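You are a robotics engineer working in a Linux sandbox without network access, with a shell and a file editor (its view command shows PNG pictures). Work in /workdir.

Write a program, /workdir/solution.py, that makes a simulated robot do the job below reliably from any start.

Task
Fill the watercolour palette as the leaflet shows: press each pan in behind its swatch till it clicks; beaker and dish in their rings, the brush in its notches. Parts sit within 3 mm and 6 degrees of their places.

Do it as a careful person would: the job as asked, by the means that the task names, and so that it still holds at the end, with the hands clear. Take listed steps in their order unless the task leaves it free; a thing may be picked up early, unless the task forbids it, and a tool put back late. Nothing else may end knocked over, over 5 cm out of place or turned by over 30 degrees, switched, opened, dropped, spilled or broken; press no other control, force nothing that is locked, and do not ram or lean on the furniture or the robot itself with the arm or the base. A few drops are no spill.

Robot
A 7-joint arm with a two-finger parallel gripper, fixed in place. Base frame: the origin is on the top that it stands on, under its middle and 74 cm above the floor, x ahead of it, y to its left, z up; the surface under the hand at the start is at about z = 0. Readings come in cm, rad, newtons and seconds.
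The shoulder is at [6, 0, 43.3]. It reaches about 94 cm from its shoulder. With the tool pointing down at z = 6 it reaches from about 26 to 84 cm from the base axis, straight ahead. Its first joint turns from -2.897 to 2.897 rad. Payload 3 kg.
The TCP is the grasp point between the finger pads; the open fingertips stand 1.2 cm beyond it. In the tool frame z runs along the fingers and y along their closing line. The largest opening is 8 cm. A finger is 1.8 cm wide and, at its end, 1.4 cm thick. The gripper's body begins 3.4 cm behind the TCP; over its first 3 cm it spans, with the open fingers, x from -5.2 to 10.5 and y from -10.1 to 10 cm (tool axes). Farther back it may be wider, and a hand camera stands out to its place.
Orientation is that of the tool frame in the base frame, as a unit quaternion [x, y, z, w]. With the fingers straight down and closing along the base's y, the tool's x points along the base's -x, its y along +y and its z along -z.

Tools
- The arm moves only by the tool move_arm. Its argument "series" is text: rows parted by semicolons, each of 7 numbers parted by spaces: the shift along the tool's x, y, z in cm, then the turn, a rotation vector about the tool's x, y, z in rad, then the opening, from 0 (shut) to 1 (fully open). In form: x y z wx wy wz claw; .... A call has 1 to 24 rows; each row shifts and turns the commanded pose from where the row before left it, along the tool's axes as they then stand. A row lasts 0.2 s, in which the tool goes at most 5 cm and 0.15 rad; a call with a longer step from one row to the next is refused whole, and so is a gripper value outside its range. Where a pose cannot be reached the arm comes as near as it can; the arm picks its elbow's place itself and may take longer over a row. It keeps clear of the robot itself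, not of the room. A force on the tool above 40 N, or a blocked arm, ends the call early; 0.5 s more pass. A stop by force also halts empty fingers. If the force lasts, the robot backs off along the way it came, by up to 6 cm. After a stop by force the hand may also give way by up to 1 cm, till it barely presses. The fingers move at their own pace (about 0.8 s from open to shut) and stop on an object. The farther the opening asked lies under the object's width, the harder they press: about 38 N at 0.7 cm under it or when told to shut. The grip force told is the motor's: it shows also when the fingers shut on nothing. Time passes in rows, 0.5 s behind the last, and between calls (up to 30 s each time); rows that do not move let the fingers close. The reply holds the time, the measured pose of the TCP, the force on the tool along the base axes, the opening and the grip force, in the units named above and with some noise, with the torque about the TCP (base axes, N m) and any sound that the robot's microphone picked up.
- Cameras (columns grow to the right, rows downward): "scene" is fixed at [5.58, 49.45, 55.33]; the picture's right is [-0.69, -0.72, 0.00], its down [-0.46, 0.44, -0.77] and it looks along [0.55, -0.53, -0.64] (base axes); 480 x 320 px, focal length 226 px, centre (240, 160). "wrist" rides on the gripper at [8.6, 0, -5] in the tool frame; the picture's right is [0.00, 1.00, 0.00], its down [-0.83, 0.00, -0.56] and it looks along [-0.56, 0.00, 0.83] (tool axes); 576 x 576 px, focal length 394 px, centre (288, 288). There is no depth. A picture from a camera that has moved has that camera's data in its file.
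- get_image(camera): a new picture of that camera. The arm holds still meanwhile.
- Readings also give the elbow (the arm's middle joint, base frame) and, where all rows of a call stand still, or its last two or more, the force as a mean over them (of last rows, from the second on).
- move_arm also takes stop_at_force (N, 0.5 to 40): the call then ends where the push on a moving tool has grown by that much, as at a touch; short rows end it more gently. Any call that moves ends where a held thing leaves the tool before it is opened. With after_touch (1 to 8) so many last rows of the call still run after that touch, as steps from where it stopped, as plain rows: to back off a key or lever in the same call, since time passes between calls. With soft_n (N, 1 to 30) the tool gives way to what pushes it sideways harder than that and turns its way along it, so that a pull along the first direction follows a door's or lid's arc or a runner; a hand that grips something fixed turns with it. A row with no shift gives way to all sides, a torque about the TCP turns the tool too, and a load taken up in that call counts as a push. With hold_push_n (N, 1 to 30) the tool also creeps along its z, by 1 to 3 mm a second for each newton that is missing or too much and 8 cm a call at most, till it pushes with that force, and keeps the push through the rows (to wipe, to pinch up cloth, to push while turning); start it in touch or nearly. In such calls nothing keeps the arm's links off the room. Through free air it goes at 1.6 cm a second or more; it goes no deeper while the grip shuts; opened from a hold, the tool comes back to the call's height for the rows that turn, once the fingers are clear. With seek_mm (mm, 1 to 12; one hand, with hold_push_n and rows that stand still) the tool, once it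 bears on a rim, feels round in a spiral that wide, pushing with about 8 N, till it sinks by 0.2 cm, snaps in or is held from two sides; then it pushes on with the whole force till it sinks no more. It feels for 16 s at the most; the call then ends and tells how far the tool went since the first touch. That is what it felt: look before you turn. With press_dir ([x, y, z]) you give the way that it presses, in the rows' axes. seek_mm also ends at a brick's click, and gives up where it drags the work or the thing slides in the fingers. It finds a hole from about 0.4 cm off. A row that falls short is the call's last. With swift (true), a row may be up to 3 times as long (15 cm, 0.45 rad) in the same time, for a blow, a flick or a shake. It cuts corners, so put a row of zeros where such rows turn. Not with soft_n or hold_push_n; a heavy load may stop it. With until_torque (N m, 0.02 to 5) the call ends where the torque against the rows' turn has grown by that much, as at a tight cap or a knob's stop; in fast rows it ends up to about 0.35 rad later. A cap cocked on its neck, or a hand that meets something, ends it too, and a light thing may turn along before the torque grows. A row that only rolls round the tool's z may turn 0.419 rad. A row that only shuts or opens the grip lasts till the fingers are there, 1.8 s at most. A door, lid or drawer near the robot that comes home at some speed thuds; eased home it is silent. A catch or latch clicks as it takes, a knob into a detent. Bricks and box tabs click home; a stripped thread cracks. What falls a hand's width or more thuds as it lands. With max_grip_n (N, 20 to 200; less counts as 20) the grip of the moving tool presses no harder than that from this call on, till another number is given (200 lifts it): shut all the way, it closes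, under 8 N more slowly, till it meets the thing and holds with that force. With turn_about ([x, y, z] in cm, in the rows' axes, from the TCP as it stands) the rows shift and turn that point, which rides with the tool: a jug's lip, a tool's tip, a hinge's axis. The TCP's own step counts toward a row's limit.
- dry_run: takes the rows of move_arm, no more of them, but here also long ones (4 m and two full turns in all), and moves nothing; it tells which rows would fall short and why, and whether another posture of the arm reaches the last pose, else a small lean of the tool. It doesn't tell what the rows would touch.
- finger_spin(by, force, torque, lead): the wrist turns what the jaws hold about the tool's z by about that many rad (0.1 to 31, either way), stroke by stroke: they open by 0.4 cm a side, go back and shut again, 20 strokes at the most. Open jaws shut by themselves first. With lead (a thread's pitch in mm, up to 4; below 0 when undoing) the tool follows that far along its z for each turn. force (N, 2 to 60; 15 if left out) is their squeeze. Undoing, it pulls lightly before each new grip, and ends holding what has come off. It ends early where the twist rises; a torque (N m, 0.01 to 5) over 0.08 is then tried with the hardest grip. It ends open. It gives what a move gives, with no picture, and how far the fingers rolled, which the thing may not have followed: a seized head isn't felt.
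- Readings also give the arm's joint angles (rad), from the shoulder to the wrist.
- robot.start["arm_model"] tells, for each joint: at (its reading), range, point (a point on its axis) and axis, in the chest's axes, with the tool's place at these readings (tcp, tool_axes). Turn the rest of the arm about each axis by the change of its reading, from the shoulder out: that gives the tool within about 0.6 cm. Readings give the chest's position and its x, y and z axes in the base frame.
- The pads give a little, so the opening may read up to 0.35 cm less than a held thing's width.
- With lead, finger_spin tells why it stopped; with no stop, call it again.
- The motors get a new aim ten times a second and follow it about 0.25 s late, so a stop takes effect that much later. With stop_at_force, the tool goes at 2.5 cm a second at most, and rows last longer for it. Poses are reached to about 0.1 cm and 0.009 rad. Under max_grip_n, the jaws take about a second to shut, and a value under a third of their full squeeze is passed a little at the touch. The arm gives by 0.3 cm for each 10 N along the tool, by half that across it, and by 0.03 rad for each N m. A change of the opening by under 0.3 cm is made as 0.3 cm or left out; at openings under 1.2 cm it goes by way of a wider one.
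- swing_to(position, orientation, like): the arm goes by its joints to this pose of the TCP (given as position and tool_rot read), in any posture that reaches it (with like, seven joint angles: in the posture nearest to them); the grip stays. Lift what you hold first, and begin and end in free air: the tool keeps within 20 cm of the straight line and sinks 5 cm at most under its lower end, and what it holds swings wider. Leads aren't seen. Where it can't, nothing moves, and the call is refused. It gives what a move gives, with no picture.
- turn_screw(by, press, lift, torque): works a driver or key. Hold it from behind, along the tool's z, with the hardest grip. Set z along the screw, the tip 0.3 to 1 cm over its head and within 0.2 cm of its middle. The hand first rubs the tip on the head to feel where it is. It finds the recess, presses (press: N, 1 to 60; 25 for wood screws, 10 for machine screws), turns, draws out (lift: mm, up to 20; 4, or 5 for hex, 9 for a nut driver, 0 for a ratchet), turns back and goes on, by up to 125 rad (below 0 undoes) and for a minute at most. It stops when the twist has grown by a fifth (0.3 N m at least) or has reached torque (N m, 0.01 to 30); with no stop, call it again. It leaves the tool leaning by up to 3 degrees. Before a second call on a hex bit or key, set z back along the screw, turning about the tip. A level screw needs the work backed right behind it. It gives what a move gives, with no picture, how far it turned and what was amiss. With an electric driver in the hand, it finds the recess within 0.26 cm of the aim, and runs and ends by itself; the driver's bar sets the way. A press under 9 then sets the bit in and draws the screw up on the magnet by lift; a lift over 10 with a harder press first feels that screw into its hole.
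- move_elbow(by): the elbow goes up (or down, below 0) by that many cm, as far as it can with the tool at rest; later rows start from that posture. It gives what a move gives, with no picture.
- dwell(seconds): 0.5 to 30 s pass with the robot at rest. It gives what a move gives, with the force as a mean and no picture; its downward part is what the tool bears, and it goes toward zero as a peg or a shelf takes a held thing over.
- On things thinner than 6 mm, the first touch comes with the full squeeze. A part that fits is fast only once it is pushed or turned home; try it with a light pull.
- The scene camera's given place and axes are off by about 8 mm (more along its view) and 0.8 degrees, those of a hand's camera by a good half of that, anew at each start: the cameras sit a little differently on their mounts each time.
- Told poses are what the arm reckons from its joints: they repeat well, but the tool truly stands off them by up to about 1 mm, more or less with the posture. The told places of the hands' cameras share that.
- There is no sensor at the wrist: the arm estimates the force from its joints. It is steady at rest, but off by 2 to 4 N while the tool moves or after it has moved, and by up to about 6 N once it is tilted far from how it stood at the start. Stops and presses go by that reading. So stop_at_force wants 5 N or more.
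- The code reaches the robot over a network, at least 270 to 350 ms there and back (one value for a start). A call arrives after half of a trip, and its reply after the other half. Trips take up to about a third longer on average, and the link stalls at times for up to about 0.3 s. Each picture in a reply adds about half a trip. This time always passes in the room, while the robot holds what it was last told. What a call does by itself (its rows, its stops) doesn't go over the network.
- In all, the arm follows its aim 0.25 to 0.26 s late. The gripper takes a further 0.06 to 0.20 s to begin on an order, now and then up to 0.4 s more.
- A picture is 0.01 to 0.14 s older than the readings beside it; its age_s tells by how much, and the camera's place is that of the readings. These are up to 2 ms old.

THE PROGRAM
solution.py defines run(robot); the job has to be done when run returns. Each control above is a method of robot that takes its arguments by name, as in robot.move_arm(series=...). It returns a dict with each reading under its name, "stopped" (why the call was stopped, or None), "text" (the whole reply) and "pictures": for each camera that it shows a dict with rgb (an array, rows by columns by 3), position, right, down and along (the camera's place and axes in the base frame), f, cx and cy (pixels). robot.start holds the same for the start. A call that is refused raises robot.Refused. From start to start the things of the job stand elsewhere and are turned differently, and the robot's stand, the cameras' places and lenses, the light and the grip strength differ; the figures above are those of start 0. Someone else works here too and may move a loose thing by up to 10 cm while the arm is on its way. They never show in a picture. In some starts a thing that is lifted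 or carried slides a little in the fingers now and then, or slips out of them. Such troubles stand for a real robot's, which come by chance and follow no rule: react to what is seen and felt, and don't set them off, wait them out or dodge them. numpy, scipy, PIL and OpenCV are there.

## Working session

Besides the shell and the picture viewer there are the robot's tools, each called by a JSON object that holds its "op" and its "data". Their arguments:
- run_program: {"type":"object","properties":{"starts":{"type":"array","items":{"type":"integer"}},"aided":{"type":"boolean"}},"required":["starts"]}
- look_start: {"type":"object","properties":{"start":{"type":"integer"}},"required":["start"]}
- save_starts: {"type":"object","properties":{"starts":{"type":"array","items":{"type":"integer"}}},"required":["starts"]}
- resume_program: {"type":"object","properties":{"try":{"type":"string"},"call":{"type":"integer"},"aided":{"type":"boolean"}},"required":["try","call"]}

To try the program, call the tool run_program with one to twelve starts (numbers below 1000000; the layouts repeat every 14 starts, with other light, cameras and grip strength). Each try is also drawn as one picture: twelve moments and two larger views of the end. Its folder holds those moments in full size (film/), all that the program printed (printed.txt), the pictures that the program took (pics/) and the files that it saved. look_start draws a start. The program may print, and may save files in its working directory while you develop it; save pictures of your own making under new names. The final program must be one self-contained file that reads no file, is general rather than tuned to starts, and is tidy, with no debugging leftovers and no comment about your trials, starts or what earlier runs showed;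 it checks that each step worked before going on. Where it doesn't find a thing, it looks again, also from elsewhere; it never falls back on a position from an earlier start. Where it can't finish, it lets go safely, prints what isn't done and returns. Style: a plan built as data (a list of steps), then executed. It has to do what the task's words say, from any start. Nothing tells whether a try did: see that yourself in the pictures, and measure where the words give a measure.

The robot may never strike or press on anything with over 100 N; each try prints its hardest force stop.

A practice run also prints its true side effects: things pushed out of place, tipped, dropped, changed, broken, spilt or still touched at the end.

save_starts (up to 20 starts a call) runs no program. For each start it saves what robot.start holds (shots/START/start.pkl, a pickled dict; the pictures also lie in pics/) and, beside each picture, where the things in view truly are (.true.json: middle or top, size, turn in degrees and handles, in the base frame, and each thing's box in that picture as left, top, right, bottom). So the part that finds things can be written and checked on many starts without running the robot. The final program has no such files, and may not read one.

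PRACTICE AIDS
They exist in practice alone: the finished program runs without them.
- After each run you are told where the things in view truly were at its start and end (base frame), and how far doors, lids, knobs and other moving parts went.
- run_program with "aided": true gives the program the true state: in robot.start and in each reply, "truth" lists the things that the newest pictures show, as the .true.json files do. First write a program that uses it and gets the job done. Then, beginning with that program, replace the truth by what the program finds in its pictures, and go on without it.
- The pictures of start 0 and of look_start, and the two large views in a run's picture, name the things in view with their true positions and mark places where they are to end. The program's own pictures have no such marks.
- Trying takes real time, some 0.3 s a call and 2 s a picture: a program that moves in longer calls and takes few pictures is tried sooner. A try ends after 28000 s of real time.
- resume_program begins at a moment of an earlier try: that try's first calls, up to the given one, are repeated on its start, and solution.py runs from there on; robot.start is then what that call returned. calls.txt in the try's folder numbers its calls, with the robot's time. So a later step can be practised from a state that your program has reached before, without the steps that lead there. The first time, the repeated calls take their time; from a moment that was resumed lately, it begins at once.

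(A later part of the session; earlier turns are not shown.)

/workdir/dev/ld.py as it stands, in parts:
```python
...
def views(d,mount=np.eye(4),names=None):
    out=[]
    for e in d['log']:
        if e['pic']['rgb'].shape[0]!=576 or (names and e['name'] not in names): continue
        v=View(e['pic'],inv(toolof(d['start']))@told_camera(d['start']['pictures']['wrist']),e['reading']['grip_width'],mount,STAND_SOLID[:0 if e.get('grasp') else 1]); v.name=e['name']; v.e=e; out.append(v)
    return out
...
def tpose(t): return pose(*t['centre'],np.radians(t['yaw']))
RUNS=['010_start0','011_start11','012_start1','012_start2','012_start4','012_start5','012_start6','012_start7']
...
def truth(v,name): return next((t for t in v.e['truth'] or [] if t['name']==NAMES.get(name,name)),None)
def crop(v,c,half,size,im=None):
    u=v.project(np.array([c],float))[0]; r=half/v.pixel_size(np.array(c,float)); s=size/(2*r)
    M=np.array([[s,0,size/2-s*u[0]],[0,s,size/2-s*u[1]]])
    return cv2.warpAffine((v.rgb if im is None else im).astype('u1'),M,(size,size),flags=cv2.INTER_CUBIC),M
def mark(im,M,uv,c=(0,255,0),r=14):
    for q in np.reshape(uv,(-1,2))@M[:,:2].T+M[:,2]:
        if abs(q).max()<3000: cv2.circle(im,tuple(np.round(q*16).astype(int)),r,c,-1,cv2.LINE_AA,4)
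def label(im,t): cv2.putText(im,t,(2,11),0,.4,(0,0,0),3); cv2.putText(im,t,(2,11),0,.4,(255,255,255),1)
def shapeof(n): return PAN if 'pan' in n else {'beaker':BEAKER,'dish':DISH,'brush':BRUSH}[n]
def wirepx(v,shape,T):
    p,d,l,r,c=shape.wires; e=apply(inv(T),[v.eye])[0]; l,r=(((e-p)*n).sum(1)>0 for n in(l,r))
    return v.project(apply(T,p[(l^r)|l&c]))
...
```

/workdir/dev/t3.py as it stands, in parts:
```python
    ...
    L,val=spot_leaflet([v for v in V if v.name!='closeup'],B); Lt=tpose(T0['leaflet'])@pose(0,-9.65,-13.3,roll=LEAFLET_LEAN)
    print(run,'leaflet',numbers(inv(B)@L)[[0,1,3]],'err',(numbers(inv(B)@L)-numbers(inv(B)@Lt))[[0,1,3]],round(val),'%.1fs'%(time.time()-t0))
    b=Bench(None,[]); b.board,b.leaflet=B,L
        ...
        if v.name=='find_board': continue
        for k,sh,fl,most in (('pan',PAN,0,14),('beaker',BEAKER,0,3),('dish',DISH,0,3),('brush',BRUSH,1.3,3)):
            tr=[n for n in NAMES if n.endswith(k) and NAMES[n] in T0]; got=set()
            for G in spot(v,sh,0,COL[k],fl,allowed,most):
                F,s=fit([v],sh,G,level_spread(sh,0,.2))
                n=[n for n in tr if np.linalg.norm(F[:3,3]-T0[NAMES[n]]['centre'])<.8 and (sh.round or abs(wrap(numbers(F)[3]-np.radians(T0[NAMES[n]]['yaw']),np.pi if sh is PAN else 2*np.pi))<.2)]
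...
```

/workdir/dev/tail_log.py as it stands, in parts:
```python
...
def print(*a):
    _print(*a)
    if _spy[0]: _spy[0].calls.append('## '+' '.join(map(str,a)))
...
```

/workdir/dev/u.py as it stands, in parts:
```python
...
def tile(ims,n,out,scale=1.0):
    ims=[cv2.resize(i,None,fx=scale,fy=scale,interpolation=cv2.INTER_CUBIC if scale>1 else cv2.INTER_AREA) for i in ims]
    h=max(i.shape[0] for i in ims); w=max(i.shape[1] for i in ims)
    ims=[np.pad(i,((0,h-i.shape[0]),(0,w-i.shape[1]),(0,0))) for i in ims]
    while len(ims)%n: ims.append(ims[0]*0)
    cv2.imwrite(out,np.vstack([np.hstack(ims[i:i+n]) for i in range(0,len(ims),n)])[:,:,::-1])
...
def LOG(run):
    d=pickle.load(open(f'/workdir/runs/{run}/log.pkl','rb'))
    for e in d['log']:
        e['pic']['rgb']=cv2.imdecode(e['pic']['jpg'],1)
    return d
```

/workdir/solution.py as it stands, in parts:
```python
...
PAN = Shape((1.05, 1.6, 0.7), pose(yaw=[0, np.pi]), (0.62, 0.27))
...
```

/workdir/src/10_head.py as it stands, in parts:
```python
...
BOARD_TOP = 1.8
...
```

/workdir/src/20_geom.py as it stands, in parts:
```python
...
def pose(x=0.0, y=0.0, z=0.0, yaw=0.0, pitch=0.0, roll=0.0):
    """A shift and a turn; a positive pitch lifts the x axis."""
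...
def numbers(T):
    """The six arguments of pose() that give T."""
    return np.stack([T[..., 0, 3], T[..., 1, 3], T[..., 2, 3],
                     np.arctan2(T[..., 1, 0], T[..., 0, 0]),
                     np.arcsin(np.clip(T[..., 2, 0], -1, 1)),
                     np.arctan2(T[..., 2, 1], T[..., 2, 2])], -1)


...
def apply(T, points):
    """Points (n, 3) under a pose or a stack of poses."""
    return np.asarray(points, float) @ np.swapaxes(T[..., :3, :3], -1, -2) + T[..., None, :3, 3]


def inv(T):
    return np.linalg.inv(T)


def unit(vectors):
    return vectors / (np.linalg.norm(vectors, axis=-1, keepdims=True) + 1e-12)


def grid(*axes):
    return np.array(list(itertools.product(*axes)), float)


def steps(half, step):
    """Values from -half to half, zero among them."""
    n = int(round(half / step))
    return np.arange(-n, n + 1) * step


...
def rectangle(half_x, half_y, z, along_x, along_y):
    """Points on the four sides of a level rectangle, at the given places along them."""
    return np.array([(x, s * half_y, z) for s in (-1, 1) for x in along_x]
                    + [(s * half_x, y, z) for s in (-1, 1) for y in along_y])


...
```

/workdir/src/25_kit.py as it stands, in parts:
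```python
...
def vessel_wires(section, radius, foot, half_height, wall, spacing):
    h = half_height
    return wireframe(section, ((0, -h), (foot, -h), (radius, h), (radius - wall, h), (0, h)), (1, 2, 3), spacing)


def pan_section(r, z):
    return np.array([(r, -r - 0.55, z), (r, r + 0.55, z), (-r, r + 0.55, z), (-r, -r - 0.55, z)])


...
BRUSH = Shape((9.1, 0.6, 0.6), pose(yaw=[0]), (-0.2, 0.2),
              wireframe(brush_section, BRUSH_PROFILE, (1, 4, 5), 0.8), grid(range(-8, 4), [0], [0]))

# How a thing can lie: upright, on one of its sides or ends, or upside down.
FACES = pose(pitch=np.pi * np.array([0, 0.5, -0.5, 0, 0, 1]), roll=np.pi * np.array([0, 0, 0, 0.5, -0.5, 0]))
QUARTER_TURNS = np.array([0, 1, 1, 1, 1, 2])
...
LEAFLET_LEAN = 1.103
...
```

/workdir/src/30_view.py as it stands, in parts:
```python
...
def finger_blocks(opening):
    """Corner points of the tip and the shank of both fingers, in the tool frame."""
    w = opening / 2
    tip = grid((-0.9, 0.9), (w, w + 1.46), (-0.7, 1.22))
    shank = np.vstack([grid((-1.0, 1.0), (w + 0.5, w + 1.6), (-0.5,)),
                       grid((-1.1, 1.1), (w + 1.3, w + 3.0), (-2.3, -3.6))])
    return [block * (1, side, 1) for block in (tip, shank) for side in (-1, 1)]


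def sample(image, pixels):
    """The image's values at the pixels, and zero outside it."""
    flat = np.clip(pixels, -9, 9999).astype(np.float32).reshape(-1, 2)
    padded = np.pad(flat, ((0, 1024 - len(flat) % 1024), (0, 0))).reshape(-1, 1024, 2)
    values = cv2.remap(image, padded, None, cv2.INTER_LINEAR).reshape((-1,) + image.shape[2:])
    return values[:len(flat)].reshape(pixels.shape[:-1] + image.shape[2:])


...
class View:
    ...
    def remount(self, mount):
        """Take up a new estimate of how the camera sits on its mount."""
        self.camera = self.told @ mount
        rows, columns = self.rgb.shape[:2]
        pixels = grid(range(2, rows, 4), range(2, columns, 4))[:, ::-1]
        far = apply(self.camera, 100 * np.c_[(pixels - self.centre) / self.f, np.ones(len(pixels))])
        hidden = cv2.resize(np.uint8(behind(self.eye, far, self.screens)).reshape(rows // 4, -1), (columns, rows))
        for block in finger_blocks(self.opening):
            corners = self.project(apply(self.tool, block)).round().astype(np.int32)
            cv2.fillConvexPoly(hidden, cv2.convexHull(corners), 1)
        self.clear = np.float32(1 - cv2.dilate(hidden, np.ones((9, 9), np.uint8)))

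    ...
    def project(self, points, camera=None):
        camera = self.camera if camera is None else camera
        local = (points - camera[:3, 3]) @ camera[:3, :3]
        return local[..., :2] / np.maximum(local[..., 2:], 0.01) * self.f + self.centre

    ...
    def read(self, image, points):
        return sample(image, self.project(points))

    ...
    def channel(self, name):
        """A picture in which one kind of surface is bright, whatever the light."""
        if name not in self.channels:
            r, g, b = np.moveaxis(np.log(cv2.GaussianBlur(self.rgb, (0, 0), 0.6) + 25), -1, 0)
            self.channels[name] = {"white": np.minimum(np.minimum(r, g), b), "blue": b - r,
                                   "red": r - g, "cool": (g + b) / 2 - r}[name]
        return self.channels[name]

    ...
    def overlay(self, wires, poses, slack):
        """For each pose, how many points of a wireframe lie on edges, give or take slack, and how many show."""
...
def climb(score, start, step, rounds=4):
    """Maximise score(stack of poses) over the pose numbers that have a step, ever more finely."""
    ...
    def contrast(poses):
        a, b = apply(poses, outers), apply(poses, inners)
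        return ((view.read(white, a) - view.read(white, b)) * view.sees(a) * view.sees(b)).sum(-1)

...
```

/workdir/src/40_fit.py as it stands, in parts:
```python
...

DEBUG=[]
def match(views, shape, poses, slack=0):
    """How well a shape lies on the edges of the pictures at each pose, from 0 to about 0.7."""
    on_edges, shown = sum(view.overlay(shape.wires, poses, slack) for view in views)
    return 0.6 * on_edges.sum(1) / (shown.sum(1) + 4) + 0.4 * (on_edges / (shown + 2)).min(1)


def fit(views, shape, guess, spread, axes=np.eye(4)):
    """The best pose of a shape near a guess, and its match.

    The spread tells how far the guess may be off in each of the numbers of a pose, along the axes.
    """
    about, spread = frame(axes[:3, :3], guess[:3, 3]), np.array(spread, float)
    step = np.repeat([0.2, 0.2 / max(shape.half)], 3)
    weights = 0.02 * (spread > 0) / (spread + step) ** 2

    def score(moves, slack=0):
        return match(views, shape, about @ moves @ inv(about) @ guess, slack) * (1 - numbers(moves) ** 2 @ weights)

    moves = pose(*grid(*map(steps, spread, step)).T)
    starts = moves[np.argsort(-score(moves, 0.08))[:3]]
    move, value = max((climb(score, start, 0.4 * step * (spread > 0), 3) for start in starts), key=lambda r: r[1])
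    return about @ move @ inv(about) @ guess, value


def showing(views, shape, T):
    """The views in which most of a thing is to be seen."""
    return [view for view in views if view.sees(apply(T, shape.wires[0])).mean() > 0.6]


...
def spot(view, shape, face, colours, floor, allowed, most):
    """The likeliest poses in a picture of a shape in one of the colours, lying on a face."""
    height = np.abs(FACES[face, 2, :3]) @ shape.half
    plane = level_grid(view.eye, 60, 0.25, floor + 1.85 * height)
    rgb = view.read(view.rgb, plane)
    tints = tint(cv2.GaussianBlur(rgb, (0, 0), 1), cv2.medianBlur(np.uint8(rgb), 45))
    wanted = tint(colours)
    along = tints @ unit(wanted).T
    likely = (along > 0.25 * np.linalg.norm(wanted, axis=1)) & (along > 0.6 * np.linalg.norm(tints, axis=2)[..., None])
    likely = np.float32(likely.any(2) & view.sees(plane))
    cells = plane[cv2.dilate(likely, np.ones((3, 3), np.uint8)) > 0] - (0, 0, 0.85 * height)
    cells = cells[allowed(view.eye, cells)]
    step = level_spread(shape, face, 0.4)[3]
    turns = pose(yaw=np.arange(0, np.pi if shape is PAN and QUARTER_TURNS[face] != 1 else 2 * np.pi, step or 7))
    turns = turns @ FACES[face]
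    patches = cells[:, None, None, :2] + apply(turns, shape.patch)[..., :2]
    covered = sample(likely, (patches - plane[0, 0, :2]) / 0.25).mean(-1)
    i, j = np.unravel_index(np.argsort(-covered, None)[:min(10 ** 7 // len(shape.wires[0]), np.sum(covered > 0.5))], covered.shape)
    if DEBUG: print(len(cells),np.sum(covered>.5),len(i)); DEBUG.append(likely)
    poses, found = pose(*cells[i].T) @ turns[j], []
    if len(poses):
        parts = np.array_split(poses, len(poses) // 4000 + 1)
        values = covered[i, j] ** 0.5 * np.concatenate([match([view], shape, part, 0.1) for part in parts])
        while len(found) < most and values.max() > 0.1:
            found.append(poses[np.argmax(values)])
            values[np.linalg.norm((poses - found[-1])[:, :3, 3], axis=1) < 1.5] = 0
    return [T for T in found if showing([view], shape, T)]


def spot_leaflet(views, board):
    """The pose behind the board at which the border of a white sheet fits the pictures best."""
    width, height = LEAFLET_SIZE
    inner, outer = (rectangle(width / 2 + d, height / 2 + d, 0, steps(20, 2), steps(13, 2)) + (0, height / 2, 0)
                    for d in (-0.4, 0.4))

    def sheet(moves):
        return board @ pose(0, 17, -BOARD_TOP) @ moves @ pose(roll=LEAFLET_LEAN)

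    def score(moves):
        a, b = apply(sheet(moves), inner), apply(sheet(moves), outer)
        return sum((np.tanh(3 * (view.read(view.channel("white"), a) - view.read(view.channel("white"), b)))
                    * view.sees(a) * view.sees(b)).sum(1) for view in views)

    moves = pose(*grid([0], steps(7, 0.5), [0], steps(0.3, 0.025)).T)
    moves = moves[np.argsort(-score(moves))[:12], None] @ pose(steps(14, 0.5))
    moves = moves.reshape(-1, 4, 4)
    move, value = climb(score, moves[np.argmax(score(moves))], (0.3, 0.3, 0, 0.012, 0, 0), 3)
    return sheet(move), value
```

View /workdir/tmp/a.png

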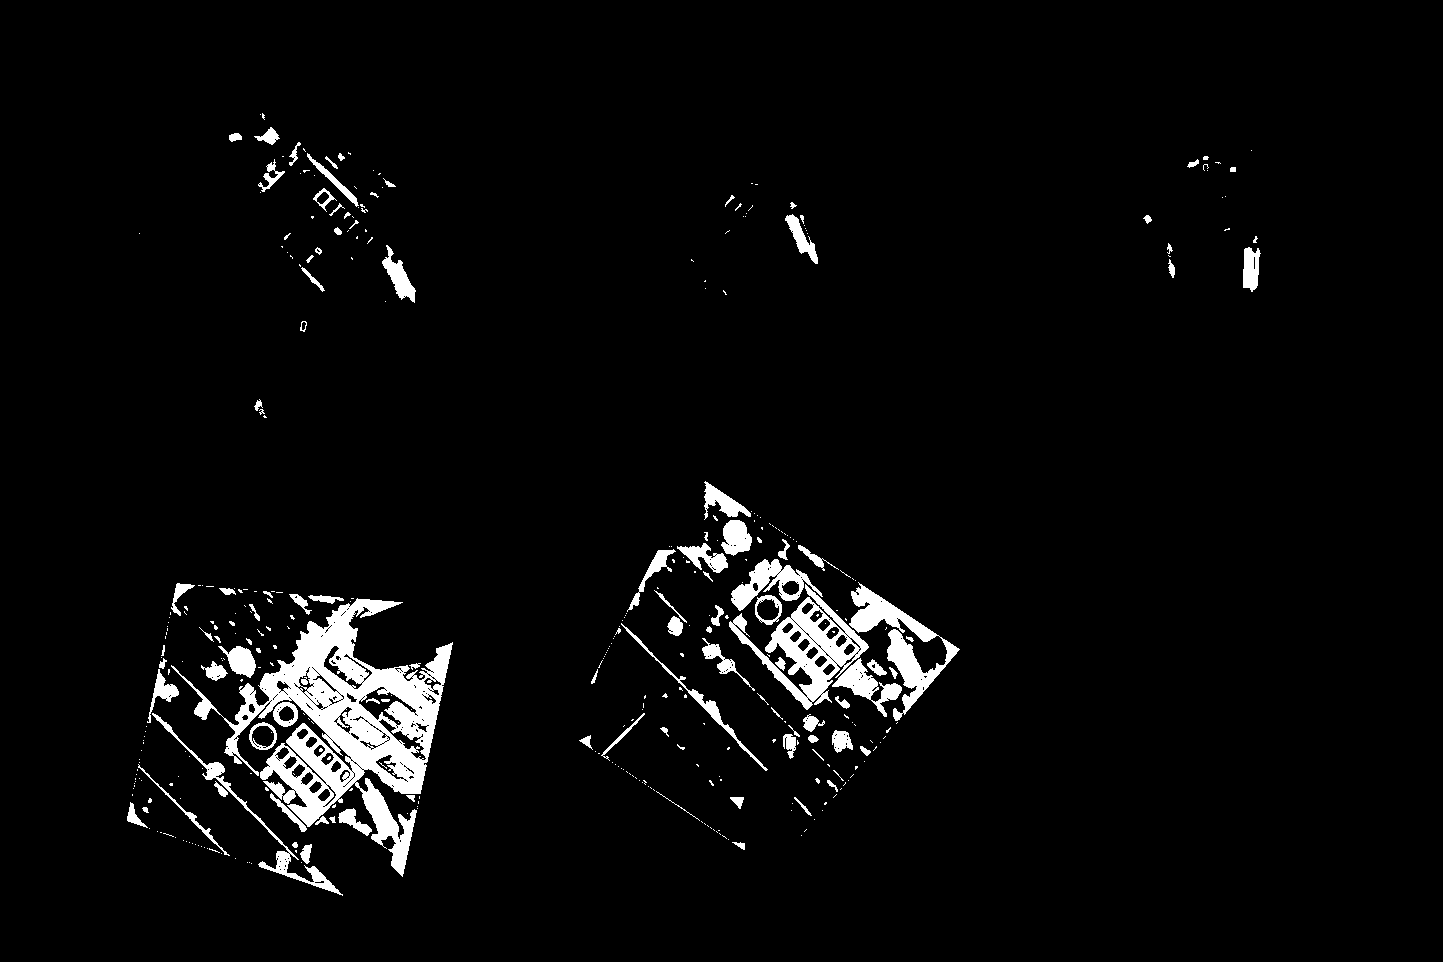

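```bash
cd /workdir && python - <<'E'
s=open('src/40_fit.py').read()
s=s.replace("    if DEBUG: print(len(cells),np.sum(covered>.5),len(i)); DEBUG.append(likely)\n","").replace("DEBUG=[]\n","")
a=s.index('def match('); b=s.index('def fit(')
s=s[:a]+'''def contrast(views, marks, poses):
    """How clearly, from -1 to 1, the first points of the marks outshine the second in their channels."""
    total, count = 0, 1
    for view, (channel, *points) in itertools.product(views, marks):
        a, b = (view.project(apply(poses, p)) for p in points)
        seen = sample(view.clear, a) * sample(view.clear, b)
        image = view.channel(channel)
        total += (seen * np.tanh(3 * (sample(image, a) - sample(image, b)))).sum(1)
        count += seen.sum(1)
    return total / count


def match(views, shape, poses, slack=0):
    """How well a shape fits the pictures at each pose, from 0 to about 0.7."""
    on_edges, shown = sum(view.overlay(shape.wires, poses, slack) for view in views)
    edges = 0.6 * on_edges.sum(1) / (shown.sum(1) + 4) + 0.4 * (on_edges / (shown + 2)).min(1)
    return 0.6 * edges + 0.4 * contrast(views, BRUSH_MARKS, poses) if shape is BRUSH else edges


'''+s[b:]
a=s.index('    inner, outer = (rectangle(width'); b=s.index('    moves = pose(*grid([0]')
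s=s[:a]+'''    border = [("white", *(rectangle(width / 2 + d, height / 2 + d, 0, steps(20, 2), steps(13, 2)) + (0, height / 2, 0)
                          for d in (-0.4, 0.4)))]

    def sheet(moves):
        return board @ pose(0, 17, -BOARD_TOP) @ moves @ pose(roll=LEAFLET_LEAN)

    def score(moves):
        return contrast(views, border, sheet(moves))

'''+s[b:]
s=s.replace("10 ** 7 // len","2 * 10 ** 7 // len")
s=s.replace('''    poses, found = pose(*cells[i].T) @ turns[j], []
''','''    poses, found = pose(*cells[i].T) @ turns[j], []
''')
open('src/40_fit.py','w').write(s)
s=open('src/25_kit.py').read()
s=s.replace('''
# How a thing can lie''','''# Where the brush differs from what is next to it: a channel, points that are high in it, and low ones.
BRUSH_MARKS = [("red", *(grid(np.arange(-7.5, 3.5, 1.5), (-y, y), [z]) for y, z in ((0.3, 0.3), (1.2, 0)))),
               ("red", *(grid(x, (-0.2, 0, 0.2), [0.3]) for x in ((-8.4, 3.1), (-10, 4.6)))),
               ("white", *(grid((6.6, 7.2, 7.8), (-y, y), [0]) for y in (1.2, 0.15))),
               ("white", *(grid([x], steps(0.3, 0.15), [0.5]) for x in (5.2, 6.7)))]

# How a thing can lie''')
open('src/25_kit.py','w').write(s)
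E
sed -i "s/('pan',PAN,0,14)/('pan',PAN,0,24)/; s/round(val)/round(val,2)/; s/level_spread(sh,0,.2)/level_spread(sh,0,.4)/" dev/t3.py; time python dev/t3.py; python - <<'E'
import pickle
H=pickle.load(open('/workdir/tmp/H.pkl','rb')); print([(h[0],h[1],h[7]) for h in H if h[4]=='miss'])
E
```

```text
010_start0 leaflet [-5.82  19.476  0.115] err [-0.033  0.144 -0.007] 0.99 0.1s
10.7s
011_start11 leaflet [-4.274 12.612 -0.016] err [0.257 0.005 0.001] 0.94 0.1s
12.7s
012_start1 leaflet [-6.148 20.925  0.01 ] err [-0.055  0.169 -0.01 ] 0.85 0.1s
10.6s
012_start2 leaflet [ 8.176 20.487  0.066] err [-0.537  0.118 -0.001] 0.92 0.1s
10.7s
012_start4 leaflet [-7.91  17.321 -0.135] err [0.411 0.115 0.004] 0.72 0.1s
9.8s
012_start5 leaflet [-3.071 21.    -0.038] err [-0.267 -0.033 -0.002] 0.73 0.1s
12.5s
012_start6 leaflet [-3.787 15.919  0.201] err [-0.355 -0.024 -0.009] 0.96 0.1s
13.2s
012_start7 leaflet [-4.637 14.663  0.072] err [0.154 0.203 0.004] 0.98 0.1s
8.4s
sweep pan true 297 [0.2  0.34 0.43] near 315 [0.19 0.29 0.34] false 257 [0.19 0.27 0.33] miss 0 
      tint true [0.14 0.29 0.35] near [0.01 0.1  0.25] false [0.05 0.13 0.21]
sweep beaker true 45 [0.34 0.37 0.53] near 24 [0.2  0.31 0.32] false 5 [0.2  0.28 0.3 ] miss 2 
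      tint true [0.21 0.45 0.57] near [0.1  0.14 0.67] false [0.22 0.23 0.88]
sweep dish true 25 [0.18 0.25 0.44] near 44 [0.21 0.35 0.41] false 11 [0.16 0.19 0.19] miss 0 
      tint true [0.1  0.18 0.22] near [0.03 0.05 0.26] false [0.15 0.17 0.21]
sweep brush true 17 [0.43 0.45 0.58] near 9 [0.31 0.44 0.45] false 33 [0.33 0.45 0.53] miss 0 
      tint true [0.27 0.57 0.62] near [0.06 0.07 0.17] false [0.06 0.14 0.24]
closeup pan true 149 [0.24 0.35 0.48] near 170 [0.18 0.28 0.35] false 130 [0.19 0.27 0.32] miss 0 
      tint true [0.16 0.32 0.42] near [0.02 0.1  0.23] false [0.04 0.15 0.25]
closeup beaker true 10 [0.24 0.27 0.69] near 5 [0.21 0.31 0.32] false 1 [0.22 0.22 0.22] miss 1 
      tint true [0.2  0.44 0.57] near [0.21 0.23 0.41] false [0.5 0.5 0.5]
closeup dish true 13 [0.32 0.33 0.56] near 17 [0.26 0.39 0.42] false 3 [0.18 0.18 0.18] miss 0 
      tint true [0.12 0.21 0.27] near [0.02 0.05 0.17] false [0.24 0.24 0.3 ]
closeup brush true 9 [0.52 0.52 0.61] near 5 [0.29 0.41 0.43] false 24 [0.25 0.39 0.39] miss 0 
      tint true [0.34 0.44 0.46] near [0.12 0.13 0.31] false [0.13 0.15 0.39]
[('010_start0', 7, ['beaker']), ('012_start4', 8, ['beaker']), ('012_start4', 12, ['beaker'])]
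real	1m33.349s
user	2m23.233s
sys	0m2.085s
```

```bash
cd /workdir && cat > dev/t8.py <<'E'
exec(open('dev/ld.py').read())
R=[]; ims=[]
for run in RUNS:
    d=LOG(run); V=views(d,d['log'][-1]['mount'],('measure_hold',))
    for i,v in enumerate(V):
        n,held,w=v.e['grasp']; t=truth(v,n); sh=shapeof(n)
        if not t or t['tilt']>30: continue
        t0=time.time(); G=v.tool@held
        F,s=fit([v],sh,G,(.8,.1,.6,0,.2 if sh is not BRUSH else .16,0),v.tool)
        err=v.tool[:3,:3].T@(F[:3,3]-t['centre']); nom=v.tool[:3,:3].T@(G[:3,3]-t['centre']); tilt=np.degrees(np.arccos(F[2,2]))
        R.append((run,n,s,*err,*nom,tilt-t['tilt'],t['tilt'],time.time()-t0))
        if max(abs(err[[0,2]]))>.22 or abs(tilt-t['tilt'])>4 or sh is BRUSH: print(run,n,round(s,2),err.round(2),nom.round(2),round(tilt),t['tilt']); ims.append(shown(v,sh,F,max(sh.half)+1,300,f'{run} {n}'))
for k in ('pan','beaker','dish','brush'):
    A=np.array([r[2:] for r in R if r[1].endswith(k)]); print(k,len(A),'score',np.percentile(A[:,0],[0,5,50]).round(2),'err',A[:,1:4].mean(0).round(2),A[:,1:4].std(0).round(2),'nominal sd',A[:,4:7].std(0).round(2),'tilt',A[:,7].mean().round(1),A[:,7].std().round(1),'t',A[:,-1].mean().round(2))
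for run in RUNS:
    A=np.array([r[2:] for r in R if r[0]==run and 'pan' in r[1]]); print(run,A[:,1:4].mean(0).round(2),A[:,1:4].std(0).round(2))
tile(ims,5,'tmp/a.png')
E
python dev/t8.py
```

```text
010_start0 yellow pan 0.37 [-0.18 -0.03  0.23] [0.14 0.01 0.03] 1 0
010_start0 orange pan 0.4 [-0.23  0.    0.27] [ 0.17  0.02 -0.01] 0 0
010_start0 red pan 0.45 [-0.25 -0.15  0.35] [ 0.17 -0.05 -0.01] 1 0
010_start0 pink pan 0.41 [-0.28 -0.01  0.39] [ 0.14 -0.01  0.01] 0 0
010_start0 purple pan 0.46 [-0.34  0.    0.34] [ 0.06  0.   -0.06] 0 0
010_start0 blue pan 0.41 [-0.18 -0.02  0.25] [ 0.16  0.02 -0.29] 2 1
010_start0 teal pan 0.45 [-0.29  0.13  0.32] [ 0.05  0.23 -0.02] 2 0
010_start0 green pan 0.33 [-0.37 -0.02  0.34] [ 0.07 -0.02 -0.02] 1 0
010_start0 grey pan 0.34 [-0.77  0.23 -0.64] [ 0.13 -0.01 -0.  ] 16 0
010_start0 white pan 0.38 [-0.29 -0.06  0.32] [ 0.05  0.04 -0.02] 1 0
010_start0 brush 0.6 [ 0.03 -0.08  0.17] [ 0.23 -0.02  0.03] 0 0
011_start11 yellow pan 0.39 [-0.4   0.    0.19] [-0.1  -0.08 -0.21] 8 4
011_start11 orange pan 0.42 [-0.28  0.15  0.07] [-0.16  0.03  0.03] 2 0
011_start11 red pan 0.42 [-0.47  0.19  0.23] [-0.21  0.03  0.03] 0 0
011_start11 red pan 0.38 [-0.65  0.03  0.45] [-0.13  0.03  0.03] 3 0
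011_start11 purple pan 0.39 [-0.34  0.06  0.21] [-0.1  -0.02  0.03] 1 0
011_start11 blue pan 0.43 [-0.29  0.14  0.18] [-0.03  0.04  0.06] 1 0
011_start11 brown pan 0.35 [-0.51  0.08  0.25] [-0.13 -0.    0.03] 0 0
011_start11 black pan 0.5 [-0.23  0.11  0.19] [-0.07  0.03 -0.01] 1 0
011_start11 grey pan 0.34 [-0.4   0.05  0.31] [-0.02 -0.01  0.05] 1 0
011_start11 white pan 0.31 [-0.5   0.09  0.41] [-0.1  -0.03  0.03] 0 0
011_start11 beaker 0.5 [ 0.31  0.08 -0.48] [-0.11 -0.04 -0.06] 4 0
011_start11 dish 0.45 [ 0.01  0.07 -0.43] [-0.11 -0.05 -0.05] 6 0
011_start11 brush 0.55 [-0.29  0.08  0.26] [-0.09 -0.02  0.06] 0 13
012_start1 yellow pan 0.42 [-0.55 -0.04  0.49] [-0.09 -0.04  0.03] 3 0
012_start1 orange pan 0.39 [-0.51 -0.06  0.56] [-0.17 -0.06  0.02] 4 0
012_start1 red pan 0.46 [-0.13  0.04  0.23] [ 0.13 -0.04  0.09] 4 0
012_start1 pink pan 0.46 [-0.38  0.03  0.3 ] [ 0.04 -0.03  0.  ] 0 0
012_start1 purple pan 0.44 [-0.35  0.01  0.3 ] [ 0.03 -0.05  0.  ] 1 0
012_start1 blue pan 0.4 [-0.32 -0.05  0.35] [ 0.02 -0.09  0.05] 2 0
012_start1 blue pan 0.44 [-0.3   0.04  0.3 ] [ 0.02 -0.04  0.  ] 3 0
012_start1 teal pan 0.42 [-0.53 -0.09  0.54] [-0.13 -0.09 -0.02] 5 1
012_start1 green pan 0.43 [-0.39 -0.03  0.41] [-0.07 -0.09  0.13] 2 0
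012_start1 brown pan 0.39 [-0.26  0.04  0.24] [-0.06 -0.02 -0.04] 2 0
012_start1 black pan 0.56 [-0.22  0.    0.3 ] [-0.08 -0.08  0.04] 2 0
012_start1 grey pan 0.36 [-0.34  0.    0.31] [ 0.14 -0.06  0.09] 1 0
012_start1 white pan 0.42 [-0.44  0.05  0.4 ] [-0.06 -0.05 -0.06] 3 0
012_start1 brush 0.56 [-0.41  0.08  0.43] [ 0.01 -0.02 -0.01] 1 1
012_start2 yellow pan 0.48 [-0.01  0.04  0.28] [-0.09 -0.08  0.02] 16 0
012_start2 orange pan 0.48 [-0.19  0.06  0.24] [ 0.11 -0.02 -0.1 ] 1 0
012_start2 pink pan 0.39 [-0.19  0.03  0.28] [ 0.13 -0.05  0.02] 4 0
012_start2 purple pan 0.37 [-0.26  0.07  0.29] [ 0.14 -0.05  0.01] 4 0
012_start2 blue pan 0.43 [-0.01  0.08  0.39] [ 0.05 -0.02 -0.03] 14 0
012_start2 teal pan 0.44 [-0.43  0.06  0.44] [ 0.09  0.   -0.02] 7 0
012_start2 brown pan 0.54 [-0.17 -0.05 -0.01] [-0.11 -0.07 -0.25] 17 1
012_start2 grey pan 0.39 [-0.25  0.06  0.3 ] [ 0.11 -0.08  0.04] 1 0
012_start2 white pan 0.35 [-0.35 -0.05  0.39] [ 0.17 -0.09 -0.01] 6 0
012_start2 beaker 0.34 [ 0.02 -0.08 -0.57] [ 0.14 -0.08 -0.07] 9 0
012_start2 dish 0.46 [-0.26  0.09  0.08] [ 0.04 -0.01  0.  ] 1 0
012_start2 brush 0.62 [0.1  0.06 0.22] [ 0.26 -0.08 -0.08] 1 0
012_start4 orange pan 0.52 [-0.27 -0.11  0.28] [ 0.03 -0.05  0.  ] 0 0
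012_start4 orange pan 0.52 [-0.5  -0.09  0.26] [-0.04 -0.01 -0.04] 1 0
012_start4 red pan 0.45 [-0.51 -0.02  0.35] [-0.01  0.02  0.03] 1 0
012_start4 pink pan 0.51 [-0.54 -0.08  0.34] [ 0.04 -0.04  0.04] 1 0
012_start4 purple pan 0.38 [-0.91 -0.1   0.59] [-0.13 -0.    0.01] 0 0
012_start4 blue pan 0.49 [-0.13 -0.08 -0.08] [-0.25 -0.04 -0.26] 8 1
012_start4 teal pan 0.64 [0.03 0.01 0.15] [0.17 0.09 0.01] 5 0
012_start4 green pan 0.45 [-0.39 -0.17  0.22] [ 0.05 -0.01 -0.02] 2 0
012_start4 brown pan 0.55 [-0.8  -0.    0.53] [ 0.1  -0.    0.05] 8 0
012_start4 black pan 0.43 [-0.49 -0.06  0.24] [-0.13 -0.02  0.02] 1 0
012_start4 grey pan 0.47 [-0.6  -0.08  0.37] [ 0.04  0.04 -0.03] 0 0
012_start4 white pan 0.44 [-0.67 -0.09  0.57] [ 0.13 -0.01  0.09] 8 0
012_start4 white pan 0.44 [-0.52 -0.13  0.34] [-0.22 -0.01  0.02] 2 0
012_start4 brush 0.45 [-0.38 -0.14 -0.26] [ 0.08 -0.06  0.02] 0 0
012_start5 yellow pan 0.44 [-0.2   0.05  0.31] [ 0.16  0.13 -0.01] 1 0
012_start5 orange pan 0.41 [-0.49  0.    0.59] [-0.01  0.16  0.03] 4 0
012_start5 red pan 0.5 [-0.79  0.53  0.53] [-0.19  0.21  0.09] 10 0
012_start5 purple pan 0.46 [-0.95  0.45 -0.48] [-0.01  0.19  0.06] 2 0
012_start5 blue pan 0.39 [-0.22  0.04  0.28] [ 0.12  0.14 -0.  ] 1 0
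012_start5 teal pan 0.39 [-0.3   0.12  0.33] [-0.04  0.2   0.01] 1 0
012_start5 green pan 0.39 [-0.22  0.04  0.31] [0.08 0.14 0.03] 1 0
012_start5 grey pan 0.31 [-0.91  0.32 -0.26] [-0.03  0.2   0.02] 14 0
012_start5 white pan 0.41 [-0.6   0.01  0.57] [0.06 0.17 0.07] 2 0
012_start5 beaker 0.38 [-0.24  0.06  0.13] [0.1  0.16 0.01] 2 0
012_start5 dish 0.35 [-0.07 -0.   -0.09] [ 0.05  0.16 -0.03] 6 0
012_start5 brush 0.64 [ 0.01 -0.03  0.34] [0.09 0.11 0.04] 2 0
012_start6 yellow pan 0.4 [-0.58  0.16  0.59] [ 0.16  0.28 -0.11] 1 0
012_start6 orange pan 0.61 [-0.63 -0.09  0.59] [0.01 0.01 0.05] 8 0
012_start6 red pan 0.6 [-0.36 -0.19  0.44] [-0.   -0.03 -0.  ] 0 0
012_start6 pink pan 0.5 [-0.75 -0.09  0.7 ] [ 0.01 -0.01  0.02] 4 0
012_start6 purple pan 0.47 [-0.78 -0.02  0.71] [0.02 0.06 0.03] 1 0
012_start6 blue pan 0.46 [-0.97 -0.04  0.79] [0.03 0.04 0.03] 17 0
012_start6 blue pan 0.53 [-0.33 -0.15  0.38] [-0.05  0.01 -0.  ] 1 0
012_start6 teal pan 0.35 [-0.7  -0.02 -0.67] [-0.   -0.02 -0.27] 4 0
012_start6 green pan 0.59 [-0.75  0.51 -0.48] [ 0.05  0.35 -0.16] 19 1
012_start6 green pan 0.47 [-0.33 -0.1   0.37] [0.01 0.06 0.01] 2 0
012_start6 brown pan 0.4 [-0.49 -0.06  0.57] [0.05 0.04 0.03] 3 0
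012_start6 black pan 0.45 [-0.29 -0.09  0.38] [-0.01  0.07  0.  ] 1 0
012_start6 grey pan 0.51 [-0.28 -0.16  0.38] [ 0.02  0.   -0.  ] 1 0
012_start6 white pan 0.47 [-0.48 -0.18  0.32] [-0.08  0.08 -0.22] 14 3
012_start6 dish 0.35 [0.1  0.35 0.19] [ 0.02  0.37 -0.25] 8 0
012_start6 brush 0.47 [ 0.03  0.14 -0.35] [0.05 0.06 0.11] 5 0
012_start7 orange pan 0.57 [-0.12  0.09  0.42] [ 0.68 -0.01 -0.18] 14 0
012_start7 red pan 0.45 [-0.41 -0.18  0.43] [ 0.19 -0.1   0.03] 9 0
012_start7 pink pan 0.42 [-0.27 -0.08  0.29] [ 0.23 -0.08 -0.33] 1 0
012_start7 purple pan 0.4 [-0.23 -0.05  0.21] [ 0.23 -0.01 -0.01] 2 0
012_start7 blue pan 0.38 [-0.17 -0.04  0.33] [ 0.21 -0.04  0.03] 2 0
012_start7 teal pan 0.49 [-0.2   0.07  0.25] [0.24 0.13 0.01] 0 0
012_start7 green pan 0.34 [-0.24 -0.06  0.21] [ 0.08 -0.06  0.01] 1 0
012_start7 brown pan 0.36 [-0.28 -0.    0.35] [ 0.18 -0.   -0.13] 1 1
012_start7 grey pan 0.31 [-0.45 -0.06  0.42] [ 0.31 -0.06  0.02] 1 0
012_start7 white pan 0.42 [-0.27 -0.19  0.32] [ 0.13 -0.09  0.08] 0 0
012_start7 brush 0.5 [-0.16 -0.06  0.28] [ 0.28 -0.02  0.  ] 1 0
pan 107 score [0.31 0.34 0.42] err [-0.34  0.01  0.27] [0.24 0.12 0.24] nominal sd [0.13 0.09 0.08] tilt 3.0 4.2 t 0.03
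beaker 7 score [0.34 0.35 0.5 ] err [ 0.02 -0.01 -0.1 ] [0.15 0.08 0.27] nominal sd [0.12 0.08 0.04] tilt 2.3 3.1 t 0.04
dish 8 score [0.35 0.35 0.46] err [-0.05  0.05 -0.01] [0.11 0.13 0.19] nominal sd [0.11 0.14 0.09] tilt 3.1 2.8 t 0.04
brush 8 score [0.45 0.46 0.56] err [-0.13  0.01  0.14] [0.19 0.09 0.27] nominal sd [0.12 0.06 0.05] tilt -0.5 4.9 t 0.07
010_start0 [-0.29  0.    0.21] [0.16 0.09 0.27]
011_start11 [-0.34  0.1   0.2 ] [0.16 0.06 0.12]
012_start1 [-0.35 -0.    0.35] [0.13 0.04 0.12]
012_start2 [-0.15  0.02  0.22] [0.14 0.05 0.14]
012_start4 [-0.42 -0.07  0.29] [0.28 0.05 0.18]
012_start5 [-0.39  0.13  0.21] [0.34 0.18 0.31]
012_start6 [-0.55 -0.04  0.36] [0.21 0.17 0.41]
012_start7 [-0.19 -0.07  0.26] [0.17 0.08 0.14]
```

View /workdir/tmp/a.png

```text
read_image /workdir/tmp/a.png failed: ret.returncode=1, ret.stderr=b'convert: the picture is 1500x6300 pixels; each side may be at most 4096\n'
```

```bash
cd /workdir && cat > dev/t9.py <<'E'
exec(open('dev/ld.py').read())
ims=[]
for run,n in (('010_start0','teal pan'),('012_start1','pink pan'),('012_start2','green pan'),('012_start7','yellow pan'),('012_start4','teal pan'),('012_start6','grey pan')):
    d=LOG(run); v=[v for v in views(d,d['log'][-1]['mount'],('measure_hold',)) if v.e['grasp'][0]==n][-1]
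    G=v.tool@v.e['grasp'][1]; F,s=fit([v],PAN,G,(0,.1,.3,0,0,0),v.tool)
    im=(255*(v.rgb/255)**.7); im[...,2]+=60*(1-v.clear); im,M=crop(v,F[:3,3],2.3,500,np.clip(im,0,255)); mark(im,M,wirepx(v,PAN,F)); label(im,f'{run} {n} {s:.2f}'); ims.append(im)
tile(ims,3,'tmp/a.png')
E
python dev/t9.py; grep -h -B1 "slid " runs/01[012]*/trace.txt | grep "##" | cut -c1-80 | tr '\n' ';'
```

```text
## blue pan slid [-0.01 -0.01  0.32] 1;## yellow pan slid [-0.06 -0.06  0.13] 4;## teal pan slid [-0.03  0.04  0.11] 7;## brush slid [0.   0.03 0.  ] 13;## red pan slid [-0.22  0.01 -0.08] 0;## grey pan slid [-0.27 -0.01 -0.04] 0;## brown pan slid [0.27 0.   0.28] 1;## blue pan slid [0.28 0.02 0.32] 1;## white pan slid [ 0.24  0.04 -0.04] 0;## teal pan slid [0.02 0.02 0.26] 0;## white pan slid [ 0.12 -0.05  0.28] 3;## beaker slid [-0.41 -0.   -0.01] 90;## orange pan slid [-0.5  -0.03  0.2 ] 0;## pink pan slid [-0.03 -0.    0.34] 0;
```

View /workdir/tmp/a.png

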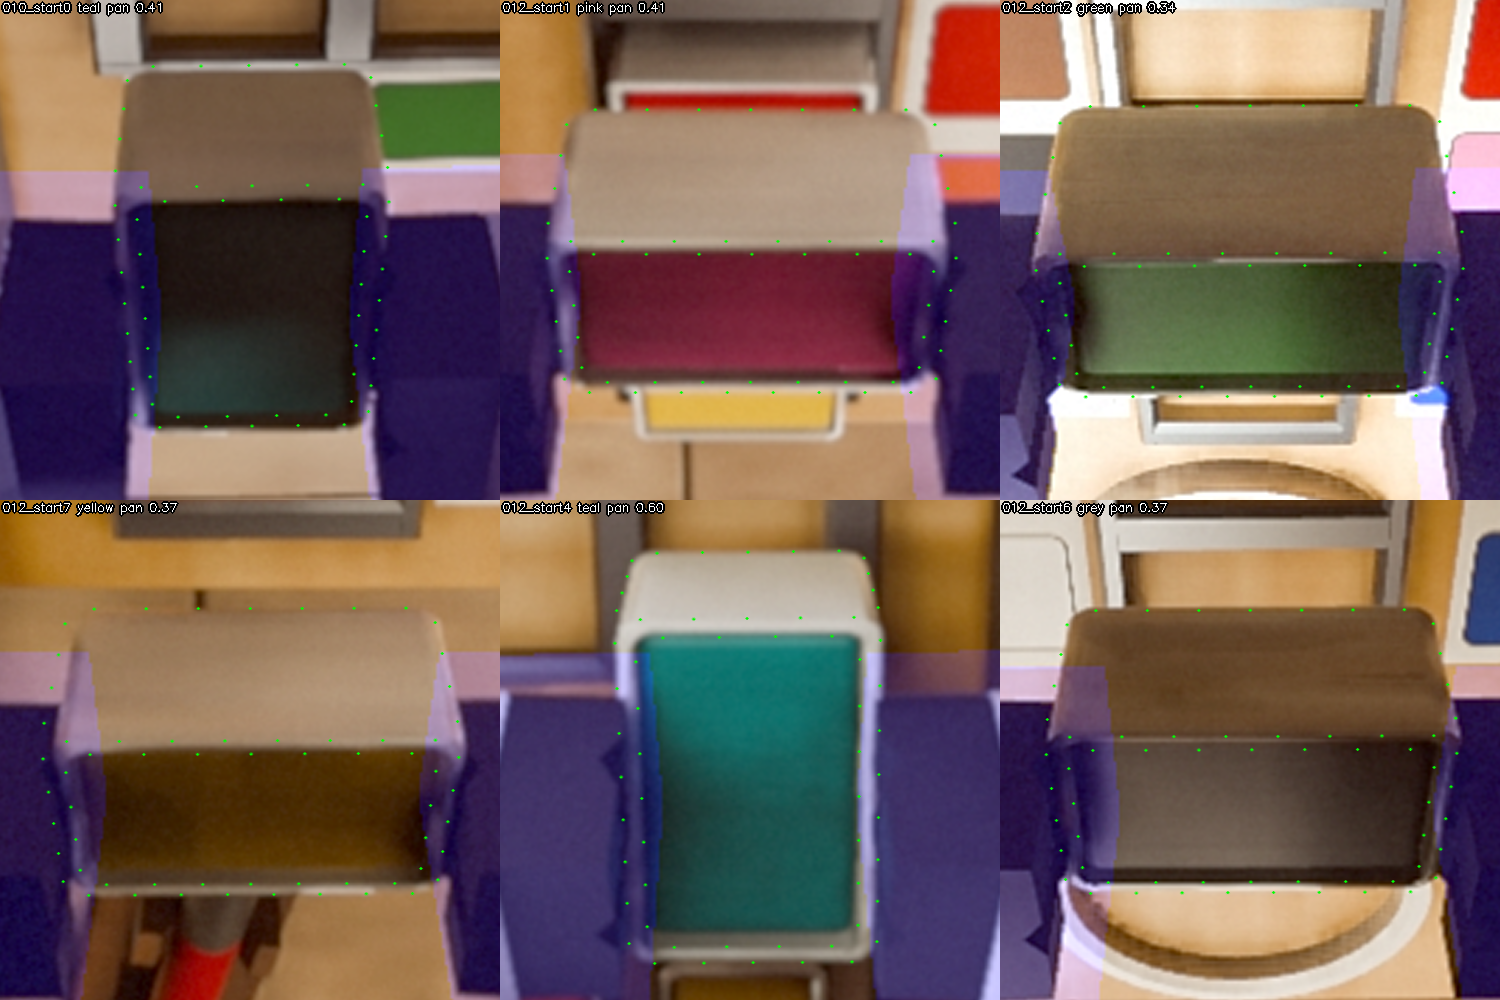

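```bash
cd /workdir && python - <<'E'
s=open('src/30_view.py').read()
s=s.replace("tip = grid((-0.9, 0.9), (w, w + 1.46), (-0.7, 1.22))","tip = grid((-0.8, 0.8), (w + 0.15, w + 1.46), (-0.7, 1.15))")
s=s.replace("np.ones((9, 9), np.uint8)))","np.ones((7, 7), np.uint8)))")
open('src/30_view.py','w').write(s)
s=open('src/25_kit.py').read()
s=s.replace('''    return np.array([(r, -r - 0.55, z), (r, r + 0.55, z), (-r, r + 0.55, z), (-r, -r - 0.55, z)])
''','''    x, y, cut = r, r + 0.55, max(0.01, r - 0.88)
    half = np.array([(x, cut - y, z), (x, y - cut, z), (x - cut, y, z), (cut - x, y, z)])
    return np.vstack([half, half * (-1, -1, 1)])
''')
open('src/25_kit.py','w').write(s)
s=open('src/40_fit.py').read()
a=s.index('def fit('); b=s.index('def showing')
s=s[:a]+'''def fit(views, shape, guess, spread, about=None, trust=0.02):
    """The best pose of a shape near a guess, and its match.

    The spread tells how far the guess may be off in each of the numbers of a pose, in the frame
    about; trust is the share of its match that a pose loses by lying that far off.
    """
    about = pose(*guess[:3, 3]) if about is None else about
    spread, step = np.array(spread, float), np.repeat([0.2, 0.2 / max(shape.half)], 3)
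    weights = trust * (spread > 0) / (spread + 1e-9) ** 2

    def score(moves, slack=0):
        return match(views, shape, about @ moves @ inv(about) @ guess, slack) / (1 + numbers(moves) ** 2 @ weights)

    moves = pose(*grid(*map(steps, spread, step)).T)
    starts = moves[np.argsort(-score(moves, 0.08))[:3]]
    move, value = max((climb(score, start, 0.4 * step * (spread > 0), 3) for start in starts), key=lambda r: r[1])
    return about @ move @ inv(about) @ guess, value


'''+s[b:]
open('src/40_fit.py','w').write(s)
E
cat > dev/t2.py <<'E'
exec(open('dev/ld.py').read())
S=[]
for run in RUNS:
    d=LOG(run); V=views(d,d['log'][-1]['mount'])
    for name in ('orange pan','blue pan','green pan','grey pan','pink pan'):
        W=[v for v in V if v.e['current']==name and truth(v,name) and truth(v,name)['tilt']==0][:3]
        for v in W:
            T=tpose(truth(v,name))
            if showing([v],PAN,T): v.edges(0); S.append((v,T))
def total(w,prt=False):
    out=[];E=[]; PAN.wires=w
    for v,T in S:
        T2,s=climb(lambda P:match([v],PAN,P),T,(.04,.04,.04*prt,.02,0,0),3); out.append(s); E.append(((T2-T)[:3,3]@unit(T[:3,3]-v.eye),v.name=='measure_hold'))
    E=np.array(E)
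    if prt: print('depth err',[(E[E[:,1]==k,0].mean().round(2),E[E[:,1]==k,0].std().round(2)) for k in(0,1)])
    return np.mean(out)
p=[1.05,1.0,.68,.16,.55,.88]
def mk(p):
    def sec(r,z):
        x,y,cut=r,r+p[4],max(.01,r-p[5]); half = np.array([(x, cut - y, z), (x, y - cut, z), (x - cut, y, z), (cut - x, y, z)])
        return np.vstack([half, half * (-1, -1, 1)])
    return vessel_wires(sec,*p[:4],.45)
best=total(mk(p),1); print(best,len(PAN.wires[0]))
for st in (.03,.02,.02,.01):
    for i in range(len(p)):
        for s in(-st,st):
            q=list(p); q[i]+=s; t=total(mk(q))
            if t>best: best,p=t,q; break
print(np.round(p,3),best); total(mk(p),1)
E
python dev/t2.py
```

```text
depth err [(np.float64(-0.12), np.float64(0.08)), (np.float64(-0.01), np.float64(0.12))]
0.4836346240495537 110
[1.05 1.   0.68 0.16 0.55 0.88] 0.4836346240495537
depth err [(np.float64(-0.12), np.float64(0.08)), (np.float64(-0.01), np.float64(0.12))]
```

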